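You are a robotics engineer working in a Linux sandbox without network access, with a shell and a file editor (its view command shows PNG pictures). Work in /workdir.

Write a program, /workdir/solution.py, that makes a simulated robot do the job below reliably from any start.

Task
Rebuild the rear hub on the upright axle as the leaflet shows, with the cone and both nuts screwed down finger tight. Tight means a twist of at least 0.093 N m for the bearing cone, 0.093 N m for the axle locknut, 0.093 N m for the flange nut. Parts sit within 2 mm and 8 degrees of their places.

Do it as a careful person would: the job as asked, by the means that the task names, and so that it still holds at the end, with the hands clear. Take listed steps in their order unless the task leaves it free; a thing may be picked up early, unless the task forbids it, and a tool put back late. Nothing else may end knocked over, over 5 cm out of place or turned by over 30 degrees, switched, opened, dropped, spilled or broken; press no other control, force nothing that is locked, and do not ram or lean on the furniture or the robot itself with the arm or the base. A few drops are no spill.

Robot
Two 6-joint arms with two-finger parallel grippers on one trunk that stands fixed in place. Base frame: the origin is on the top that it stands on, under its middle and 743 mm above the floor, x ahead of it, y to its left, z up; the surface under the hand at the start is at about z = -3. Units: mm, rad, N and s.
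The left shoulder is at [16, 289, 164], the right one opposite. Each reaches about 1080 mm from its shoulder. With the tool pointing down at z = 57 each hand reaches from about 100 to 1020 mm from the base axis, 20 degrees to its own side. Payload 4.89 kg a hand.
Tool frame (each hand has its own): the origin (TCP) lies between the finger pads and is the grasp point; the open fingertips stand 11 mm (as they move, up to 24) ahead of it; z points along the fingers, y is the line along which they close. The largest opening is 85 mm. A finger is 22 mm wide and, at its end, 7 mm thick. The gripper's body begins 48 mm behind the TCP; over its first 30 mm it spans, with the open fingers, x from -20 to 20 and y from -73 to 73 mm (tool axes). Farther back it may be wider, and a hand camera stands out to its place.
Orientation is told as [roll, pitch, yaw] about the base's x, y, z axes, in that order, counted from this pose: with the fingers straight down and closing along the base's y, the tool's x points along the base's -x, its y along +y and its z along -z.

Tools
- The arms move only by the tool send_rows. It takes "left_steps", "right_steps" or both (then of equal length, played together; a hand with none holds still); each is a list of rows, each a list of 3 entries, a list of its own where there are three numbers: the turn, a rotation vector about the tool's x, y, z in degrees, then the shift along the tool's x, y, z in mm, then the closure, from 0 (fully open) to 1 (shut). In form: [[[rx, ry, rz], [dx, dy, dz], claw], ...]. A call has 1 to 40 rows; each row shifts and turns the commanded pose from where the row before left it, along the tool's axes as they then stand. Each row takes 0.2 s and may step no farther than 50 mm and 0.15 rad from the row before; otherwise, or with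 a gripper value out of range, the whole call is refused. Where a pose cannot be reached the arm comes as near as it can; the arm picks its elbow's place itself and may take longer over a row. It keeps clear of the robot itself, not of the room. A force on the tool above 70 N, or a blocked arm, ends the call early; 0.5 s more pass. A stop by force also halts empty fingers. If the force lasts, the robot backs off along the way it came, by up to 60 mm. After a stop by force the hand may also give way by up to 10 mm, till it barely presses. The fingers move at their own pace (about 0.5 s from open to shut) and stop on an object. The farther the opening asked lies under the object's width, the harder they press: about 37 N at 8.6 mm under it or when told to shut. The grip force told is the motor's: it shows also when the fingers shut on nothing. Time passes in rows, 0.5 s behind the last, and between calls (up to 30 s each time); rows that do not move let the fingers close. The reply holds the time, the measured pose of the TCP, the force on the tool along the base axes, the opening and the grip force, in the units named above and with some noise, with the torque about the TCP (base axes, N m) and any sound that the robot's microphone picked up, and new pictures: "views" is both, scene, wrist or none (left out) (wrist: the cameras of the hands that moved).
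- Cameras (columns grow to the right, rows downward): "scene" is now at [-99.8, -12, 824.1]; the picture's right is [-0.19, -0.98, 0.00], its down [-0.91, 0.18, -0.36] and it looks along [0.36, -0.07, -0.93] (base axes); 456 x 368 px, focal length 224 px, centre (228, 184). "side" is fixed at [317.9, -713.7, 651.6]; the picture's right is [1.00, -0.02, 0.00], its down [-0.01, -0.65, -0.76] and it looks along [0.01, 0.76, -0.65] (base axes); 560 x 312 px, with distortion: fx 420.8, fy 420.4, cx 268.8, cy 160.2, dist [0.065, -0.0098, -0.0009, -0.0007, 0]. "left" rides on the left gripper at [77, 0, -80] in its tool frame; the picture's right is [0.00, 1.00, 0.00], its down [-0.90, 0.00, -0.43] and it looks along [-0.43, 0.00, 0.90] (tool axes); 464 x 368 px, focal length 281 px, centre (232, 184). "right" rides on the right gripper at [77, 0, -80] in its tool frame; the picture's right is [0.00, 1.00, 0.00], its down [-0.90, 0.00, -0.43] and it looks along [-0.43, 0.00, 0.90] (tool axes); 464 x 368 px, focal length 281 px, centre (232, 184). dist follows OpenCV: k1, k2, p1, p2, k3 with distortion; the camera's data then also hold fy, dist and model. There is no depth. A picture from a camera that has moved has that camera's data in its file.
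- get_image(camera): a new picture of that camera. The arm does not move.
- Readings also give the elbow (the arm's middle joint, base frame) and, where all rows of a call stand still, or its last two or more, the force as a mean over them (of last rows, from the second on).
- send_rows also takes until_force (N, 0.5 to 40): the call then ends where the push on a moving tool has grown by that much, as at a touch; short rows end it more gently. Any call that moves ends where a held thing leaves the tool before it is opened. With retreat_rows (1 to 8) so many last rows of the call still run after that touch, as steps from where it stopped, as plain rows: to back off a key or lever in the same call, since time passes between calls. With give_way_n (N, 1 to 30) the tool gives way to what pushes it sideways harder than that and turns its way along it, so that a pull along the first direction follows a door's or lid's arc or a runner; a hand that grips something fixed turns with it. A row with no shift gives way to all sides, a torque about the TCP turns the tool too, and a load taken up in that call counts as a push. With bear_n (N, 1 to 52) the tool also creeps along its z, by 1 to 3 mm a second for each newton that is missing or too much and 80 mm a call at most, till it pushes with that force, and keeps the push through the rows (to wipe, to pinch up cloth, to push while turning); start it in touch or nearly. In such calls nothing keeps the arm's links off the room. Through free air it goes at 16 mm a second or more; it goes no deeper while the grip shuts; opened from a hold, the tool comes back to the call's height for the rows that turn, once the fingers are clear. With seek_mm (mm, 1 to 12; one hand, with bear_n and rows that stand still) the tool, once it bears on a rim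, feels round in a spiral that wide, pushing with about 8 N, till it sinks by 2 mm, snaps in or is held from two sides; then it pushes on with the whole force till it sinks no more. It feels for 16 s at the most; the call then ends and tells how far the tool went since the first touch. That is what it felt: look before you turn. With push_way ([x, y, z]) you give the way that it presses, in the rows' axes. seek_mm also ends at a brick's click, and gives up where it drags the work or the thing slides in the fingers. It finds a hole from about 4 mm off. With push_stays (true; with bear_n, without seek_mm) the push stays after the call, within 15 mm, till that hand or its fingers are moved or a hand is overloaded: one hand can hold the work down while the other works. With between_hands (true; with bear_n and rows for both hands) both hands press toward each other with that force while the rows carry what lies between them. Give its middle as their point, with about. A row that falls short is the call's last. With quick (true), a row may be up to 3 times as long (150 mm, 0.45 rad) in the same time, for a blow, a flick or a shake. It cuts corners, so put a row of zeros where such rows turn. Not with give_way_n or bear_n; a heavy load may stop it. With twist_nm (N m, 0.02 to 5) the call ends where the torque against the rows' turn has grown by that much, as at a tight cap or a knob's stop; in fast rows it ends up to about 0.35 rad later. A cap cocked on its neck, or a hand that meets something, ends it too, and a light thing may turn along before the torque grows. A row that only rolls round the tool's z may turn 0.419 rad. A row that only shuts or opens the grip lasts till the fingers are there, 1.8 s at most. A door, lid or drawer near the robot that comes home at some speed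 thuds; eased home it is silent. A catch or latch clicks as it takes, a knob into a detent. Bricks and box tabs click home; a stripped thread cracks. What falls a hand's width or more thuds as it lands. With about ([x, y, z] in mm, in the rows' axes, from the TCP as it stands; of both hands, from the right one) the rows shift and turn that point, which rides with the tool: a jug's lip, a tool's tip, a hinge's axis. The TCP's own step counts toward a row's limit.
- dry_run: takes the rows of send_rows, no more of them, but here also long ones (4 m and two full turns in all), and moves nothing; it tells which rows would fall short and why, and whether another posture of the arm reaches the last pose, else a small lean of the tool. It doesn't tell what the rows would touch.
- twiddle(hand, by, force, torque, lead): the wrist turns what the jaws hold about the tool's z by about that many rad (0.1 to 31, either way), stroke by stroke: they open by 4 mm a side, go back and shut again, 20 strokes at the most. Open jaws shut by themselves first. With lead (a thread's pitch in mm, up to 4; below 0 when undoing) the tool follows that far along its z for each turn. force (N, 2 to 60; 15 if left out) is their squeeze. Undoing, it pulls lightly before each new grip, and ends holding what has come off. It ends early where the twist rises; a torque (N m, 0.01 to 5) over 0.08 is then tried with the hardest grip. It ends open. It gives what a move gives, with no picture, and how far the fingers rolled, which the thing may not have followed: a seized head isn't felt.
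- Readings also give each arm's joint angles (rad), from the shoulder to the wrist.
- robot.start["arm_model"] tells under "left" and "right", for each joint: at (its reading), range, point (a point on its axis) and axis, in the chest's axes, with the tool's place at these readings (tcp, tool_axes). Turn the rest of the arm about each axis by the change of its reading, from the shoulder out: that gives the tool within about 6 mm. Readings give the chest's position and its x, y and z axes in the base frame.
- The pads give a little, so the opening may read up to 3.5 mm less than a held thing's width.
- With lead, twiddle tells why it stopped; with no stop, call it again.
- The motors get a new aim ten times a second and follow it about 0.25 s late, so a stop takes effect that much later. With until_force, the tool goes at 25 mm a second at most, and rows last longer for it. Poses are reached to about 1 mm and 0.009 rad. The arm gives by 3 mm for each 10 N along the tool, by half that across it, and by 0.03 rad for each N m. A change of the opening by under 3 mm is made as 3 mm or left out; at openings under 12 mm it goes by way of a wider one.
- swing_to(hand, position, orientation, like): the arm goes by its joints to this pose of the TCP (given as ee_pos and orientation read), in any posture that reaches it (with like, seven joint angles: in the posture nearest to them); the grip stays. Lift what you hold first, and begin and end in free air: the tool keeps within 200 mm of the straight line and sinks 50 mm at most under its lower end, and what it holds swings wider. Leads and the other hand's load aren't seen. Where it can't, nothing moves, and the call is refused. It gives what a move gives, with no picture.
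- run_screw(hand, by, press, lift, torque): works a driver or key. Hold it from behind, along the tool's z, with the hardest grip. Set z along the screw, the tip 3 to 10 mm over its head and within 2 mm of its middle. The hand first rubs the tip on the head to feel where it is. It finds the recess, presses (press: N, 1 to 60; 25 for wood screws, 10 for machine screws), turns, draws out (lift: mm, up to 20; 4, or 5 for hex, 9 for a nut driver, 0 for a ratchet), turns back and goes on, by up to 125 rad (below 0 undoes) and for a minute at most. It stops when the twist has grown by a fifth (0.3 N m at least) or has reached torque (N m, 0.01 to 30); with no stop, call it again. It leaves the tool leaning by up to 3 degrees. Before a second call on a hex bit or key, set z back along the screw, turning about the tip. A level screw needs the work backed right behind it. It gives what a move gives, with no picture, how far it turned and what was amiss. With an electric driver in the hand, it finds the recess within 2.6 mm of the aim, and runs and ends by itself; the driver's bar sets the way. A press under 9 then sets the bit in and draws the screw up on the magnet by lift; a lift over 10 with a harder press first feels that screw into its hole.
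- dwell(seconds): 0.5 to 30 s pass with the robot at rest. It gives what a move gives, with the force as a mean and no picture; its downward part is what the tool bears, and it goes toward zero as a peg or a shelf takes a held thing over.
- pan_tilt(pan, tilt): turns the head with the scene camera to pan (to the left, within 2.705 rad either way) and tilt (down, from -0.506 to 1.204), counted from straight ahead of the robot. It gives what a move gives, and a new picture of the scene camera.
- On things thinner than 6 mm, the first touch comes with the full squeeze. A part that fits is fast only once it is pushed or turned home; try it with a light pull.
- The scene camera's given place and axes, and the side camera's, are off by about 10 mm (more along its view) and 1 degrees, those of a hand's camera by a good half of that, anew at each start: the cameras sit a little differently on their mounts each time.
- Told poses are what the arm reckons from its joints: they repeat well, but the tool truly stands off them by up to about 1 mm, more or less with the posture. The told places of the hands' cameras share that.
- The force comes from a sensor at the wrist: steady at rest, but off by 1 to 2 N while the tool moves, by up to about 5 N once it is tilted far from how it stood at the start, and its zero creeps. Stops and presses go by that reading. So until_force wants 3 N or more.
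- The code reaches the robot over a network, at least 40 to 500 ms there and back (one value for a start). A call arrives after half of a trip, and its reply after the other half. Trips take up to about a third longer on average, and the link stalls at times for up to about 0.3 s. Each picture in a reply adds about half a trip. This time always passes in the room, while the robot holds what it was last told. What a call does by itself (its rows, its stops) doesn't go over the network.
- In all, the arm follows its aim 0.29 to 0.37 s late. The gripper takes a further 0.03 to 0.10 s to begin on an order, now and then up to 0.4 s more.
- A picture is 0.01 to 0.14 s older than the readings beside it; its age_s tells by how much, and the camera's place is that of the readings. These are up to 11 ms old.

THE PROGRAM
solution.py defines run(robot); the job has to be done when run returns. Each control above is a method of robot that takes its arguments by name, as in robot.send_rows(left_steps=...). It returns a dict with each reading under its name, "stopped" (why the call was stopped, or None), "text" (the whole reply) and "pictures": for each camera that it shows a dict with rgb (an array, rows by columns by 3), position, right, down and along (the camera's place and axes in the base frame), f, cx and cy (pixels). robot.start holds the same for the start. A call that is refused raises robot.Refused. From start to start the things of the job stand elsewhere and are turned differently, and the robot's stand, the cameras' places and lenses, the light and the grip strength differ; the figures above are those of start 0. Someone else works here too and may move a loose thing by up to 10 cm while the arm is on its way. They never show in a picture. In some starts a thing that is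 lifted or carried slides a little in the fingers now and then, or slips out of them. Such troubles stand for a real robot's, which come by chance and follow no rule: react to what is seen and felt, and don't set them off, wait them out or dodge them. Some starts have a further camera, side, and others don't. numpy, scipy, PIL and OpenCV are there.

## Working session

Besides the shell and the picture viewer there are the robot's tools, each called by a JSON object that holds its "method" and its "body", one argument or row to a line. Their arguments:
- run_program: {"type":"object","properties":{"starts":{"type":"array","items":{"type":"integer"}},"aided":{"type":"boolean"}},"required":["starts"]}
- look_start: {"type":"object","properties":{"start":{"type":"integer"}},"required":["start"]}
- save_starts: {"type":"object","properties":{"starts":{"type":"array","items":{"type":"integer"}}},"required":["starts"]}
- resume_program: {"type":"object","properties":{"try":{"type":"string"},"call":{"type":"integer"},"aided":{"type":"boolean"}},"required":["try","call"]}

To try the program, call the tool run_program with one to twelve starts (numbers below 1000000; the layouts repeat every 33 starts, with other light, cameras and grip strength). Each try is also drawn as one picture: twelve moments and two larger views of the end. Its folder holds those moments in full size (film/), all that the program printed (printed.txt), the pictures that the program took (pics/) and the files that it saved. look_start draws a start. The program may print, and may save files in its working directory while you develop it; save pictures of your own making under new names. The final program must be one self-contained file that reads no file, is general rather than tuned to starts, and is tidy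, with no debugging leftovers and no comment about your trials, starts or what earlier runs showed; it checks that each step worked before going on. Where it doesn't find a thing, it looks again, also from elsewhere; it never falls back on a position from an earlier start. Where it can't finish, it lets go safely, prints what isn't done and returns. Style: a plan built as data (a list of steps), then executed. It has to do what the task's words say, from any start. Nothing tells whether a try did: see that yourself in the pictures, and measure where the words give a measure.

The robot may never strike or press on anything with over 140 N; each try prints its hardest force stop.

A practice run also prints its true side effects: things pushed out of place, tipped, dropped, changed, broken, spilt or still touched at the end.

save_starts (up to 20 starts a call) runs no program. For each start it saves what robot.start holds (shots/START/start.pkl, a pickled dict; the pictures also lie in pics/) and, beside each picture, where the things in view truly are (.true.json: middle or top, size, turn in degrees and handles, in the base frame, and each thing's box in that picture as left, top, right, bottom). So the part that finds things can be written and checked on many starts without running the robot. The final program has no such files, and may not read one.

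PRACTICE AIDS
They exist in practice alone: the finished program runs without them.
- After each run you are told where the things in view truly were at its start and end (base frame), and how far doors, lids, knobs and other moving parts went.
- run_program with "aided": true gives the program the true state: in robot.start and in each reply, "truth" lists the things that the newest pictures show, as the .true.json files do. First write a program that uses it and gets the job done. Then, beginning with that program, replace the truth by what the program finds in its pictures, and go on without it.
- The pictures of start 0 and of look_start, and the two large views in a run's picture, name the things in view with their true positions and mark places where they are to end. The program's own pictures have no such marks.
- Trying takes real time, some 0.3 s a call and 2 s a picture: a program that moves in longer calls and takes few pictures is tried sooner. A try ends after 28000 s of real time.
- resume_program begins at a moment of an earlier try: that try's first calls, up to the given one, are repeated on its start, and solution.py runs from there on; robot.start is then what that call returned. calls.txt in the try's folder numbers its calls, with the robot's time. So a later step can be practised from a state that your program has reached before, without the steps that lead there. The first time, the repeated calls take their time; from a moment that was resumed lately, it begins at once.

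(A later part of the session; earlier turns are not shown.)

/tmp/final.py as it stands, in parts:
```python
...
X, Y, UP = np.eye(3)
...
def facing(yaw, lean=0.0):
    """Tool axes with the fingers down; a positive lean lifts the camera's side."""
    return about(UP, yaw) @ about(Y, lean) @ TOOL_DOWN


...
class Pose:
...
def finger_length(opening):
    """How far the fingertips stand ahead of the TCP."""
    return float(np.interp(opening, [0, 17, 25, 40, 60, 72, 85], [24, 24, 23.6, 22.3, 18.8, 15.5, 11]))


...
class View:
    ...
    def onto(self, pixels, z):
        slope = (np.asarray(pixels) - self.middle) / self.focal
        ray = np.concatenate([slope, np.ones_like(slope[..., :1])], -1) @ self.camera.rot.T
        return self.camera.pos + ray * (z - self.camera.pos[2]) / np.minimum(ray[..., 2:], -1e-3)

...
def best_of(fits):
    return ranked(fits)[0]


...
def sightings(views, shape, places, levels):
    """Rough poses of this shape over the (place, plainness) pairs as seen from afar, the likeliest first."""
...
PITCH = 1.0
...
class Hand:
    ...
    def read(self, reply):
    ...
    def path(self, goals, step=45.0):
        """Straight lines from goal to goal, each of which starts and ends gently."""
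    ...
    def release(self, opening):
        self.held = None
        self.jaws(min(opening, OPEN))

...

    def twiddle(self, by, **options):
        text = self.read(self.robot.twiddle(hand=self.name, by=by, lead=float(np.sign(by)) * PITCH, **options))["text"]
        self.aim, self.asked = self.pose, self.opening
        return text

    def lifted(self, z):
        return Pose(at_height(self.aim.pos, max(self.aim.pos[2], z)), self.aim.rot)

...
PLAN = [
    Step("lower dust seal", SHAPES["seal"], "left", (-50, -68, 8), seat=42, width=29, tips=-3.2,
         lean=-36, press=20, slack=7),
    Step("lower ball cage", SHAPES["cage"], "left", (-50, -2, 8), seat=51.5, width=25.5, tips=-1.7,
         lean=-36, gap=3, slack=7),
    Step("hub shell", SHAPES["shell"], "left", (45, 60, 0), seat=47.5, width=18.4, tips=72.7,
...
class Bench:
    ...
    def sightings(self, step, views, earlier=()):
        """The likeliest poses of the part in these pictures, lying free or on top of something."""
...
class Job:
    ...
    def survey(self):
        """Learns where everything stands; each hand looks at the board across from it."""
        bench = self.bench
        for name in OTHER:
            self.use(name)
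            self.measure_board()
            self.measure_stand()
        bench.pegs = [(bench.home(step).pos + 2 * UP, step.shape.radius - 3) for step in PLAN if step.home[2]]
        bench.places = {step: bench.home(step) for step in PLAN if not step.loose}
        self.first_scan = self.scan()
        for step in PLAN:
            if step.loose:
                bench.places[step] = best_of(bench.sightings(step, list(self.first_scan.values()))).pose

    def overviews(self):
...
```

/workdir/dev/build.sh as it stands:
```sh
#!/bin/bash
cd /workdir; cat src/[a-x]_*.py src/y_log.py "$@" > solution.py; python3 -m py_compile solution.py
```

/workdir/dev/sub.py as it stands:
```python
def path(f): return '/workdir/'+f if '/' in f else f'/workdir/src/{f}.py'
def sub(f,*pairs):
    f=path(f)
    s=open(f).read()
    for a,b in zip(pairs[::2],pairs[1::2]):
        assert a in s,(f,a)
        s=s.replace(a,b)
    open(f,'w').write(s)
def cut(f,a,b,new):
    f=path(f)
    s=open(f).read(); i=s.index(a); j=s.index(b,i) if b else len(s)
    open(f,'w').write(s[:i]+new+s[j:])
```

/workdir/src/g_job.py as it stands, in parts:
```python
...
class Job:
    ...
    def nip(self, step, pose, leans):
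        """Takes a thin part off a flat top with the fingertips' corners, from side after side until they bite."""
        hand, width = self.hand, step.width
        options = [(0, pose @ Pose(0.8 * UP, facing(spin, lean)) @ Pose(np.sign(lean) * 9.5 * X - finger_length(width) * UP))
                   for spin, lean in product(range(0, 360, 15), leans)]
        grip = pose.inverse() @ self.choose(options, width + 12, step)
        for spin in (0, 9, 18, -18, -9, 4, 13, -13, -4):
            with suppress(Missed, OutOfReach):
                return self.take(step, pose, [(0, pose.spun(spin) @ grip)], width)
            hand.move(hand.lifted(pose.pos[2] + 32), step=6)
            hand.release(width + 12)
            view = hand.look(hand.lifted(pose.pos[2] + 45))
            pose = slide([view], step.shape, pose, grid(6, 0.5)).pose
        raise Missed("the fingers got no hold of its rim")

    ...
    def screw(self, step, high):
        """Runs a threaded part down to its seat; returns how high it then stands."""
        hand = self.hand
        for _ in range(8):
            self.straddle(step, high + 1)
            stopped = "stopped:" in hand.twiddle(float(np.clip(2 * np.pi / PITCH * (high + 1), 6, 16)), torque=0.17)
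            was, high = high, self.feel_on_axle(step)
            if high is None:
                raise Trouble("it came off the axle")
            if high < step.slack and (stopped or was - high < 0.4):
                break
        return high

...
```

```bash
cd /workdir; cat src/b_shapes.py src/c_vision.py; cat dev/final.py
```

```text
# ---------------------------------------------------------------- shapes


class Wire:
    """Straight edges, each given by its two ends."""

    centre = np.zeros(3)

    def __init__(self, edges, per_edge):
        a, b = np.array(edges, float).transpose(1, 0, 2)
        share = np.linspace(0.1, 0.9, per_edge)[:, None, None]
        self.points = (a + share * (b - a)).reshape(-1, 3)
        self.tangents = np.tile(unit(b - a), (per_edge, 1))

    def outline(self, eye):
        return self.points, self.tangents


class Slab(Wire):
    """The top of a rectangular plate, whose edges are eased by a millimetre."""

    def __init__(self, half_x, half_y, height):
        self.half, self.height = np.array([half_x, half_y]), height
        corners = [(half_x * i, half_y * j, -1) for i, j in ((1, 1), (-1, 1), (-1, -1), (1, -1))]
        super().__init__(list(zip(corners, corners[1:] + corners[:1])), 30)


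class Solid:
    """A turned part, given by its section: (radius, height) up the outside, then down the bore.

    Radii equal to `flats` are half the width across a hexagon.
    """

    def __init__(self, outside, bore, flats=None, dark=False):
        self.outside, self.flats, self.dark = np.array(outside, float), flats, dark
        self.section = np.array(outside + bore, float)
        self.radius, self.height = self.outside.max(0)
        self.centre, self.size = UP * self.height / 2, max(self.radius, (self.radius + self.height / 2) / 2)
        # The most that it can be tilted at rest: a flat ring falls over and is the same on both faces.
        self.steepest = 45 if self.height < self.radius / 2 else 180
        self.filled = np.zeros((int(self.height * 5) + 4, int(self.radius * 5) + 4), np.uint8)
        cv2.fillPoly(self.filled, [np.round(self.section * 5 + [0, 1]).astype(np.int32)], 1)
        self.filled = cv2.erode(self.filled, np.ones((3, 3)))
        ways = unit(self.section - np.roll(self.section, 1, 0))
        sharp = (ways * np.roll(ways, -1, 0)).sum(1) < 0.95
        rims = [self.rim(r, h) for r, h in self.section[sharp] if r > 0]
        self.rims = [np.vstack(column) for column in zip(*rims)]

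    def half_height(self, rot):
        """How far it reaches below its middle when turned so."""
        radii, heights = self.outside.T
        return float(np.max(radii * np.hypot(*rot[:2, 2]) - (heights - self.height / 2) * rot[2, 2]))

    def resting(self, place, rot):
        """Its pose with its middle over `place` and its lowest point at that level."""
        return Pose(place + self.half_height(rot) * UP - rot @ self.centre, rot)

    def flipped(self, pose):
        return pose @ Pose(self.height * UP, about(Y, 180))

    def rim(self, radius, height):
        count = 6 * int(np.clip(radius * 0.8, 4, 10))
        angle = (np.arange(count) + 0.5) * 2 * np.pi / count
        normal = np.round(angle * 3 / np.pi) * np.pi / 3 if radius == self.flats else angle
        reach = radius / np.cos(angle - normal)
        return (np.c_[reach * np.cos(angle), reach * np.sin(angle), np.full(count, height)],
                np.c_[-np.sin(normal), np.cos(normal), np.zeros(count)])

    def flanks(self, eye):
        """The lines along which the outer walls turn away from the eye."""
        away, bearing = max(np.hypot(eye[0], eye[1]), 1e-6), np.arctan2(eye[1], eye[0])
        for (r0, h0), (r1, h1) in zip(self.outside, self.outside[1:]):
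            if h1 - h0 < 2.5:
                continue
            cosine = (r0 + (r1 - r0) * (eye[2] - h0) / (h1 - h0)) / away
            if abs(cosine) >= 1:
                continue
            count = int(min((h1 - h0) * away / np.linalg.norm(eye), 30)) + 1
            for angle in bearing + np.arccos(cosine) * np.array([1, -1]):
                scale = 1.0
                if r0 == r1 == self.flats:
                    angle, scale = (np.floor(angle * 3 / np.pi) + 0.5) * np.pi / 3, 2 / np.sqrt(3)
                out = scale * np.array([np.cos(angle), np.sin(angle), 0])
                a, b = r0 * out + h0 * UP, r1 * out + h1 * UP
                yield a + (np.arange(count)[:, None] + 0.5) / count * (b - a), np.tile(unit(b - a), (count, 1))

    def hides(self, points, eye):
        reach = np.geomspace(0.3, 2 * self.radius + self.height, 24 + int(1.5 * self.size))
        ray = points[:, None] + unit(eye - points)[:, None] * reach[:, None]
        row = np.clip(np.round(ray[..., 2] * 5 + 1), 0, self.filled.shape[0] - 1).astype(int)
        col = np.clip(np.round(np.hypot(ray[..., 0], ray[..., 1]) * 5), 0, self.filled.shape[1] - 1).astype(int)
        return self.filled[row, col].any(1)

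    def outline(self, eye):
        points, tangents = (np.vstack(column) for column in zip(self.rims, *self.flanks(eye)))
        seen = ~self.hides(points, eye)
        return points[seen], tangents[seen]


def ring(radius, bore, height, **looks):
    return Solid([(radius, 0), (radius, height)], [(bore, height), (bore, 0)], **looks)


def axle_end(length):
    return Solid([(4.75, 0), (4.75, length - 0.7), (4.05, length)], [(0, length), (0, 0)])


BOARD = Slab(90, 100, 9.0)
PLATE = Slab(60, 70, 16.0)
LEAFLET = (134.0, 210.0, 266.0)  # how far its top leans back, half its width, its height
AXLE_HEIGHT, PEG = 201.0, 8.0
TIP_EDGES = [edge for s in (1, -1) for edge in (
    [(8, 44 * s, 11), (8, 50 * s, 11)], [(7, 42.8 * s, 11), (-6, 42.8 * s, 11)])]
FINGERTIPS = Wire(TIP_EDGES, 10)
PADS = Wire(TIP_EDGES + [[(-11, 42.8 * s, 5), (-11, 42.8 * s, -16)] for s in (1, -1)], 6)

SHAPES = dict(
    seal=ring(14.5, 9.0, 5.0, dark=True),
    cage=Solid([(6.7, 0), (13, 3.4), (6.7, 6.2)], []),
    shell=Solid([(21, 0), (22.4, 1.5), (22.4, 12), (29.1, 12), (29.1, 15), (19.5, 15), (16, 26), (16, 49), (20, 62),
                 (29.1, 62), (29.1, 65), (22.4, 65), (22.4, 70.3), (9.5, 70.3), (9.5, 80)],
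                [(5.5, 80), (5.5, 10), (14, 10), (14, 0)]),
    shim=ring(18.5, 10.0, 1.8),
    freehub=Solid([(18.7, 0), (18.7, 1.4), (17, 1.4), (17, 33.4), (16.1, 35.7)],
                  [(13.6, 35.7), (13.6, 27.8), (5.5, 27.8), (5.5, 10), (9.7, 10), (9.7, 0)]),
    cone=Solid([(6.5, 0), (6.5, 3.2), (9.8, 3.2), (8.5, 4.2), (8.5, 17)], [(5, 17), (5, 0)], dark=True),
    spacer=ring(7.5, 5.3, 8.0),
    washer=ring(8.5, 5.0, 1.8),
    locknut=ring(8.5, 4.8, 6.0, flats=8.5),
    serrated=ring(11.5, 5.0, 2.5),
    flange=Solid([(10, 0), (10, 1.6), (7.5, 2.2), (7.5, 11)], [(4.8, 11), (4.8, 0)], flats=7.5),
)

# ---------------------------------------------------------------- pictures

OPEN = 85.0

# A hand camera's right, down and along in the tool's axes, as the robot tells them.
TOLD_CAMERA_AXES = Rotation.from_matrix(
    [[0.0019, -0.9027, -0.4302], [1.0, 0.00145, 0.0014], [-0.00065, -0.4302, 0.9027]]).as_matrix()


def finger_length(opening):
    """How far the fingertips stand ahead of the TCP."""
    return float(np.interp(opening, [0, 17, 25, 40, 60, 72, 85], [24, 24, 23.6, 22.3, 18.8, 15.5, 11]))


def sample(image, pixels, order=cv2.INTER_LINEAR):
    pixels = pixels.astype(np.float32)
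    return cv2.remap(image, pixels[..., 0], pixels[..., 1], order, borderMode=cv2.BORDER_REPLICATE)


class View:
    """One picture of a hand camera. `mount` is the correction of its told place (mm, mrad)."""

    def __init__(self, picture, tcp, opening, mount):
        axes = Rotation.from_matrix(np.array([picture[k] for k in ("right", "down", "along")]).T).as_matrix()
        self.tool = Pose(tcp, axes @ TOLD_CAMERA_AXES.T)
        self.told = Pose(self.tool.out([76.3, -0.6, -80]), axes)
        self.focal, self.middle = picture["f"], np.array([picture["cx"], picture["cy"]]) - 0.5
        self.rgb = np.asarray(picture["rgb"], np.float32)
        self.remount(mount)
        self.clear = np.pad(np.ones(np.subtract(self.rgb.shape[:2], 4), np.float32), 2)
        self.ignore_fingers(opening)
        smooth = cv2.GaussianBlur(self.rgb, (0, 0), 0.6)
        self.dx, self.dy = (cv2.Scharr(smooth, -1, *way, scale=1 / 32) for way in ((1, 0), (0, 1)))
        xx, yy, xy = (self.dx ** 2).sum(2), (self.dy ** 2).sum(2), (self.dx * self.dy).sum(2)
        self.grain = float(np.sqrt(np.median(xx + yy))) + 0.3
        self.flow = np.dstack([xx - yy, 2 * xy]) * (self.clear / (xx + yy + (3 * self.grain) ** 2))[..., None]

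    def remount(self, mount):
        self.camera = self.told @ Pose(mount[:3], turn(mount[3:] / 1000))

    def ignore(self, corners):
        """Leaves out the part of the picture that a convex thing covers."""
        cv2.fillConvexPoly(self.clear, cv2.convexHull(np.round(self.project(corners)).astype(np.int32)), 0)

    def ignore_fingers(self, opening):
        tip, inner = finger_length(opening) - 2, opening / 2
        for xs, ys, zs in (((-12, 12), (inner - 0.7, inner + 9), (tip - 40, tip)),
                           ((-9, 9), (inner, inner + 18), (tip - 40, tip - 3)),
                           ((-21, 21), (min(inner, 12), 76), (-48, tip - 36))):
            for side in (1, -1):
                self.ignore(self.tool.out([(x, side * y, z) for x in xs for y in ys for z in zs]))

    def colours(self, points):
        return np.sqrt(sample(cv2.GaussianBlur(self.rgb, (0, 0), 1.0), self.project(points)[None])[0])

    def project(self, points):
        local = self.camera.into(points)
        return local[..., :2] / np.maximum(local[..., 2:], 1.0) * self.focal + self.middle

    def onto(self, pixels, z):
        slope = (np.asarray(pixels) - self.middle) / self.focal
        ray = np.concatenate([slope, np.ones_like(slope[..., :1])], -1) @ self.camera.rot.T
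        return self.camera.pos + ray * (z - self.camera.pos[2]) / np.minimum(ray[..., 2:], -1e-3)

    def trace(self, shape, pose):
        """The shape's visible edge points, with their pixels and their normals in the picture."""
        points, tangents = shape.outline(pose.into(self.camera.pos))
        pixels = self.project(pose.out(points))
        along = unit(self.project(pose.out(points + 0.05 * tangents)) - pixels)
        return points, pixels, along[:, ::-1] * [1, -1]

    def snap(self, shape, pose, reach, anywhere=False):
        """Edge points of the shape, the picture's edges near them, their normals, and how many were sought."""
        points, pixels, normals = self.trace(shape, pose)
        if not anywhere:
            seen = sample(self.clear, pixels[None])[0] > 0.99
            points, pixels, normals = points[seen], pixels[seen], normals[seen]
        if not len(points):
            return points, pixels, normals, 0
        steps = np.arange(-reach - 0.5, reach + 0.51, 0.5)
        line = pixels[:, None] + steps[:, None] * normals[:, None]
        dx, dy = (sample(image, line, cv2.INTER_CUBIC) for image in (self.dx, self.dy))
        nx, ny = normals.T[..., None, None]
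        across, along = np.linalg.norm(dx * nx + dy * ny, axis=2), np.linalg.norm(dy * nx - dx * ny, axis=2)
        before, here, after = across[:, :-2], across[:, 1:-1], across[:, 2:]
        peak = (here >= before) & (here > after) & (here > 1.5 * self.grain) & (here > 2 * along[:, 1:-1])
        best = (peak * np.sqrt(here) * np.exp(-(steps[1:-1] / reach) ** 2)).argmax(1)
        before, here, after, found = (a[np.arange(len(best)), best] for a in (before, here, after, peak))
        offset = steps[best + 1] + 0.25 * (before - after) / np.minimum(before - 2 * here + after, -1e-6)
        return points[found], (pixels + offset[:, None] * normals)[found], normals[found], len(points)

    def agreement(self, shape, pose, places):
        """How well the picture's edges run along the shape's, for the shape shifted to each place."""
        _, pixels, normals = self.trace(shape, pose)
        middle = pose.out(shape.centre)
        shifts = self.project(middle + places - pose.pos) - self.project(middle)
        flow = sample(self.flow, pixels + shifts[:, None])
        wanted = np.c_[normals[:, 0] ** 2 - normals[:, 1] ** 2, 2 * normals[:, 0] * normals[:, 1]]
        return flow.reshape(len(places), -1) @ wanted.ravel().astype(np.float32) / len(pixels)

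    def finger_contrast(self, shifts):
        """How much darker the open fingers' pads are than what lies beside them, if shifted in the tool's axes."""
        outward = np.where(np.abs(PADS.tangents[:, 1:2]) > 0.5, 1.5 * UP, -Y * np.sign(PADS.points[:, 1:2]))
        grey = np.log(self.rgb.max(2) + 60)
        inside, outside = (sample(grey, self.project(self.tool.out(PADS.points + way * outward + shifts[:, None])))
                           for way in (-0.9, 0.9))
        return np.minimum(outside - inside, 0.45).mean(1)


@dataclass
class Fit:
    pose: Pose
    match: float


def ranked(fits):
    return sorted(fits, key=lambda fit: -fit.match)


def best_of(fits):
    return ranked(fits)[0]


def grid(reach, step, a=X, b=Y):
    ticks = np.arange(-round(reach / step), round(reach / step) + 1) * step
    return (ticks[:, None, None] * a + ticks[None, :, None] * b).reshape(-1, 3)


def slide(views, shape, pose, shifts):
    """The best of the shifted poses."""
    score = np.mean([view.agreement(shape, pose, pose.pos + shifts) for view in views], 0)
    return Fit(pose.shifted(shifts[score.argmax()]), float(score.max()))


def refine(views, shape, pose, slack, frame=np.eye(3), reaches=(3, 2, 1.5, 1.5)):
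    """Pulls a shape onto the pictures' edges; the match is the share of its outline that lies on one.

    `slack` tells how far the pose may be off along and about the axes of `frame` (mm, degrees).
    """
    scale = np.r_[slack[:3], np.radians(slack[3:])]
    middle = pose.out(shape.centre)

    def moved(x):
        rot = turn(frame @ (x * scale)[3:]) @ pose.rot
        return Pose(middle + frame @ (x * scale)[:3] - rot @ shape.centre, rot)

    def misses(x):
        now = moved(x)
        return np.concatenate([((edges - view.project(now.out(points))) * normals).sum(1)
                               for view, (points, edges, normals, _) in zip(views, snapped)])

    x = np.zeros(6)
    for reach in reaches:
        snapped = [view.snap(shape, moved(x), reach) for view in views]
        miss = misses(x)
        slope = np.array([(miss - misses(x + 1e-3 * way)) / 1e-3 for way in np.eye(6)])
        for _ in range(3):
            weight = 1 / (1 + (miss / (0.3 * reach)) ** 2)
            step = np.linalg.solve(slope * weight @ slope.T + np.eye(6), slope * weight @ miss - x)
            x, miss = x + step, miss - step @ slope
    sought = sum(entry[3] for entry in snapped)
    return Fit(moved(x), float(np.exp(-miss ** 2).sum() / max(sought, 30)))


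def attitudes(shape, tilts, step):
    """Ways for a part to lie, about `step` degrees apart."""
    return [about(UP, yaw) @ about(Y, tilt) for tilt in tilts if tilt <= shape.steepest
            for yaw in np.linspace(0, 360, max(1, round(360 / step * np.sin(np.radians(tilt)))), endpoint=False)]


def blots(views, earlier, shape, level, known):
    """Places where something like this shape stands out, with how plainly; `known` discs are left out.

    It stands out from the `earlier` pictures of the same views if there are any, else from what is around it.
    """
    step, radius = 2.0, shape.size
    places = np.dstack(np.meshgrid(np.arange(-60, 760, step), np.arange(-700, 700, step), level))
    total, count = np.zeros((2, *places.shape[:2]))
    unknown = np.ones(total.shape, bool)
    for middle, reach in known:
        unknown &= np.linalg.norm(flat(places - middle), axis=2) > reach + 2

    def from_above(view):
        return 16 * np.sqrt(sample(view.rgb, view.project(places)))

    for view, old in zip_longest(views, earlier):
        top = from_above(view)
        usual = from_above(old) if old else cv2.medianBlur(top.astype(np.uint8), int(4.5 * radius / step) | 1)
        darker = usual - top
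        bluer = 2 * (darker[..., :1] - darker[..., 2:])
        odd = np.clip((darker if shape.dark else np.abs(np.dstack([darker, bluer]))).max(2) / 40, 0, 1) * unknown
        clear = ndimage.minimum_filter(sample(view.clear, view.project(places)), int(2 * radius / step)) > 0.99
        weight = clear * (300 / np.linalg.norm(places - view.camera.pos, axis=2)) ** 2
        inner, outer = (cv2.GaussianBlur(odd, (0, 0), share * radius / step) for share in (0.6, 1.6))
        total, count = total + weight * (inner - outer), count + weight
    score = total / (count + 0.1)
    peaks = (score == ndimage.maximum_filter(score, int(2 * radius / step))) & (score > 0.04)
    order = np.argsort(-score[peaks])[:20 if earlier else 30]
    return list(zip(places[peaks][order], score[peaks][order]))


def sightings(views, shape, places, levels):
    """Rough poses of this shape over the (place, plainness) pairs as seen from afar, the likeliest first."""
    shifts = np.vstack([grid(2 + shape.size / 2, 1 + shape.size / 30) + z * UP for z in levels])
    fits = []
    for place, plainness in places:
        patch = place + grid(shape.size, shape.size)
        seeing = [view for view in views if sample(view.clear, view.project(patch)[None]).min() > 0]
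        seeing = sorted(seeing, key=lambda view: np.linalg.norm(view.camera.pos - place))[:3]
        if seeing:
            fit = best_of(slide(seeing, shape, shape.resting(place, rot), shifts)
                          for rot in attitudes(shape, (0, 18, 90, 180), 30))
            fits.append(Fit(fit.pose, fit.match + plainness / 2 - 0.1 / len(seeing)))
    return ranked(fits)


def recognise(views, shape, near, table):
    """The pose of a part that lies near a place in whatever way, from close pictures."""
    shifts = np.vstack([grid(4 + shape.radius / 4, 1.2) + z * UP for z in np.arange(0, 22, 1.5)])
    rough = [slide(views, shape, shape.resting(at_height(near, table), rot), shifts)
             for rot in attitudes(shape, range(0, 181, 18), 20)]
    tried = [rough[0], rough[-1], *sorted(rough[1:-1], key=lambda fit: -fit.match)[:10]]
    spins = range(0, 60, 15) if shape.flats else [0]
    reaches = [reach for reach in (12, 8, 6) if reach < shape.size / 2.5] + [4, 3, 2, 1.5]
    return best_of(refine(views, shape, fit.pose.spun(spin), [2, 2, 2, 8, 8, 8], reaches=reaches)
                   for fit in tried for spin in spins)


def find_slab(view, slab, table, shade):
    """Where a plate lies that has more of `shade` than what is around it, or None."""
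    step, ticks = 3.0, np.arange(-150, 151)
    half = np.round(slab.half / step).astype(int)
    image, middle = shade(cv2.GaussianBlur(view.rgb, (0, 0), 1.0) + 4), view.onto(view.middle * [1, 0.7], table + slab.height)
    best = Fit(None, -np.inf)
    for yaw in range(-42, 43, 3):
        rot = about(UP, yaw)
        places = middle + step * (ticks[:, None, None] * rot[:, 0] + ticks[None, :, None] * rot[:, 1])
        pixels = view.project(places)
        top, clear = sample(image, pixels), ndimage.minimum_filter(sample(view.clear, pixels), 5)
        sides = []
        for axis in (0, 1):
            rise = np.clip(np.roll(top, -2, axis) - np.roll(top, 2, axis), -0.4, 0.4) * clear
            rise = ndimage.uniform_filter1d(rise, 2 * half[1 - axis], 1 - axis)
            sides += [np.roll(rise, half[axis], axis), -np.roll(rise, -half[axis], axis)]
        score = np.sort(sides, 0)[:3].mean(0)
        if score.max() > best.match:
            best = Fit(Pose(places.reshape(-1, 3)[score.argmax()], rot), score.max())
    return best.pose if refine([view], slab, best.pose, [9, 9, 9, 0, 0, 5], reaches=(6, 3, 2, 2)).match > 0.6 else None


def find_leaflet(view, near):
    """The middle of the leaflet's lower edge; it stands somewhere ahead of `near`."""
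    (depth, half, height), share = LEAFLET, np.linspace(0.05, 0.95, 10)[:, None]
    rise = np.array([depth, 0, height]) / 2
    edge = np.vstack([share * s * half * Y + 4 * UP for s in (1, -1)] + [share * rise + s * half * Y for s in (1, -1)])
    inward = 7 * np.repeat([unit(rise), unit(rise), -Y, Y], len(share), 0)
    white = np.log(cv2.GaussianBlur(view.rgb[..., 2], (0, 0), 1.5) + 4)
    places, fits = near + 130 * X + grid(160, 5), []
    for yaw in range(-24, 25, 2):
        inside, outside = (view.project(places[:, None] + (edge + s * inward) @ about(UP, yaw).T) for s in (1, -1))
        step = np.clip(sample(white, inside) - sample(white, outside), -0.4, 0.4)
        score = (step * sample(view.clear, inside) * sample(view.clear, outside)).mean(1)
        fits.append(Fit(Pose(places[score.argmax()], about(UP, yaw)), score.max()))
    return best_of(fits)


def paleness(rgb):
    return np.log(rgb[..., 0])


def blueness(rgb):
    return np.log(rgb[..., 2] / rgb[..., 1])


def calibrate(views, board):
    """The camera's true seat on the hand and the board's pose, from the board's edges and the fingertips."""
    shifts = grid(16, 0.6, Y, np.array([0.77, 0, 0.64]))
    tips = max((Fit(shifts[score.argmax()] + depth, score.max())
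                for depth in np.arange(-27, 28, 1.5)[:, None] * [-0.6, 0, 0.8]
                for score in [sum(view.finger_contrast(shifts + depth) for view in views)]), key=lambda fit: fit.match)
    x = np.r_[-tips.pose @ TOLD_CAMERA_AXES, 0, 0, 0, board.pos, board.yaw]

    def apply(x):
        for view in views:
            view.remount(x[:6])
        return Pose(x[6:9], about(UP, x[9]))

    def misses(x):
        board = apply(x)
        return np.concatenate([x[:6] / 20] + [
            weight * ((edges - view.project(pose.out(points))) * normals).sum(1)
            for view, pair in zip(views, snapped)
            for weight, pose, (points, edges, normals, _) in zip((1, 2), (board, view.tool), pair)])

    for reach in (10, 5, 2.5, 2):
        board = apply(x)
        snapped = [(view.snap(BOARD, board, reach), view.snap(FINGERTIPS, view.tool, 2.5, True)) for view in views]
        x = least_squares(misses, x, loss="cauchy", f_scale=reach / 6).x
    return x[:6], refine(views, BOARD, apply(x), np.zeros(6), reaches=(2,))


import glob,re,subprocess,sys
src=''.join(open(f).read() for f in sorted(glob.glob('/workdir/src/[a-x]_*.py')))
lines=[l for l in src.split('\n') if not re.match(r'\s*(log|tag|show|dump|inhand)\(',l)]
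s='\n'.join(lines)
s=re.sub(r'\n{4,}','\n\n\n',s).rstrip('\n')+'\n'
out=sys.argv[1] if len(sys.argv)>1 else '/workdir/solution.py'
open(out,'w').write(s)
subprocess.check_call(['python3','-m','py_compile',out])
print(len(s.split('\n')),'lines')
```

```bash
cd /workdir; cat > dev/lint.py <<'EOF'
import ast,sys,re,collections
s=open(sys.argv[1]).read(); t=ast.parse(s)
words=collections.Counter()
for n in ast.walk(t):
    if isinstance(n,ast.Name) and isinstance(n.ctx,ast.Load): words[n.id]+=1
    if isinstance(n,ast.Attribute) and isinstance(n.ctx,ast.Load): words[n.attr]+=1
for n in ast.walk(t):
    if isinstance(n,(ast.FunctionDef,ast.ClassDef)) and not words[n.name] and not n.name.startswith('__'): print('unused def',n.name)
    if isinstance(n,(ast.Import,ast.ImportFrom)):
        for a in n.names:
            if not words[a.asname or a.name]: print('unused import',a.name)
    if isinstance(n,ast.Name) and isinstance(n.ctx,ast.Store) and not words[n.id] and n.id!='_': print('unused name',n.id,n.lineno)
    if isinstance(n,ast.Attribute) and isinstance(n.ctx,ast.Store) and not words[n.attr]: print('unused attr',n.attr,n.lineno)
    if isinstance(n,ast.FunctionDef):
        loads={m.id for m in ast.walk(n) if isinstance(m,ast.Name) and isinstance(m.ctx,ast.Load)}
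        stores={m.id for m in ast.walk(n) if isinstance(m,ast.Name) and isinstance(m.ctx,ast.Store)}|{a.arg for a in n.args.args}
        for x in stores-loads-{'_','self'}: print('unused local',n.name,x)
for i,l in enumerate(s.split('\n'),1):
    if len(l)>120: print('long',i,len(l),l.strip()[:70])
    if l!=l.rstrip(): print('trailing',i)
EOF
python3 dev/final.py /tmp/final.py; python3 dev/lint.py /tmp/final.py; sed -n 275,290p src/g_job.py; grep -n -B3 -A2 "^# -----" /tmp/final.py | cut -c1-60
```

```text
1431 lines
unused def run
unused local outline eye
long 460 126 image, middle = shade(cv2.GaussianBlur(view.rgb, (0, 0), 1.0) + 4), vi
long 1169 125 options = [(0, pose @ Pose(0.8 * UP, facing(spin, lean)) @ Pose(np.sig
        # A part so thin that the fingers barely pass it is taken from the floor that it lies on.
        further = 3.0 if dip < 3 else 0.0
        touched = hand.feel(-(dip + 6) * way, 5, 3)
        if further:
            hand.jaws(width + 4)
        if touched or hand.feel(-(4 + further) * way, 3.5, 0.8):
            short = (hand.pose.pos - grip.pos) @ way
            log('touched', short, hand.force)
            if short > 2.5:
                raise Trouble("the fingers came down on something")
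            hand.follow([hand.aim.shifted(-0.3 * further * way)])
        hand.jaws(width + 4)
        hand.asked = width - (4 if further else step.pinch)
        hand.move(rest=2)
        log('grasped', hand.opening, hand.squeeze)
        if not hand.holds() or hand.squeeze < 5:
9-from scipy.optimize import least_squares
10-from scipy.spatial.transform import Rotation
11-
12:# -------------------------------------------------------
13-
14-X, Y, UP = np.eye(3)
--
92-        return np.degrees(np.arccos(np.clip(self.rot[2, 2
93-
94-
95:# -------------------------------------------------------
96-
97-
--
225-    flange=Solid([(10, 0), (10, 1.6), (7.5, 2.2), (7.5, 
226-)
227-
228:# ------------------------------------------------------
229-
230-OPEN = 85.0
--
526-    return x[:6], refine(views, BOARD, apply(x), np.zero
527-
528-
529:# ------------------------------------------------------
530-
531-
--
712-        self.parked = False
713-
714-
715:# ------------------------------------------------------
716-
717-
--
770-]
771-
772-
773:# ------------------------------------------------------
774-
775-
--
872-        return [(spots[index], room[index]) for index in
873-
874-
875:# ------------------------------------------------------
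876-
877-OTHER = {"left": "right", "right": "left"}
```

```bash
cd /workdir; python3 - <<'EOF'
import sys; sys.path.insert(0,'dev')
from sub import *
sub('c_vision','''    image, middle = shade(cv2.GaussianBlur(view.rgb, (0, 0), 1.0) + 4), view.onto(view.middle * [1, 0.7], table + slab.height)
''','''    image = shade(cv2.GaussianBlur(view.rgb, (0, 0), 1.0) + 4)
    middle = view.onto(view.middle * [1, 0.7], table + slab.height)
''')
sub('g_job','''        options = [(0, pose @ Pose(0.8 * UP, facing(spin, lean)) @ Pose(np.sign(lean) * 9.5 * X - finger_length(width) * UP))
''','''        back = finger_length(width) * UP
        options = [(0, pose @ Pose(0.8 * UP, facing(spin, lean)) @ Pose(np.sign(lean) * 9.5 * X - back))
''',
'''        for step in PLAN:
            if step.loose:
                bench.places[step] = best_of(bench.sightings(step, list(self.first_scan.values()))).pose
''','''        for step in PLAN:
            if step.loose and (fits := bench.sightings(step, list(self.first_scan.values()))):
                bench.places[step] = fits[0].pose
''',
'''            stopped = "stopped:" in hand.twiddle(float(np.clip(2 * np.pi / PITCH * (high + 1), 6, 16)), torque=0.17)
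''','''            stopped = hand.twiddle(float(np.clip(2 * np.pi / PITCH * (high + 1), 6, 16)))
            hand.release(step.width + 10)
''')
cut('d_hand','    def twiddle(','    def lifted(','''    def twiddle(self, by):
        """Screws down what lies between the jaws; tells whether something stopped it early."""
        text = self.read(self.robot.twiddle(hand=self.name, by=by, lead=PITCH, torque=0.17))["text"]
        self.aim, self.asked = self.pose, self.opening
        return "stopped:" in text

''')
EOF
python3 dev/final.py /tmp/final.py; python3 dev/lint.py /tmp/final.py; dev/build.sh; python3 --version
```

```text
1435 lines
unused def run
unused local outline eye
Python 3.13.15
```

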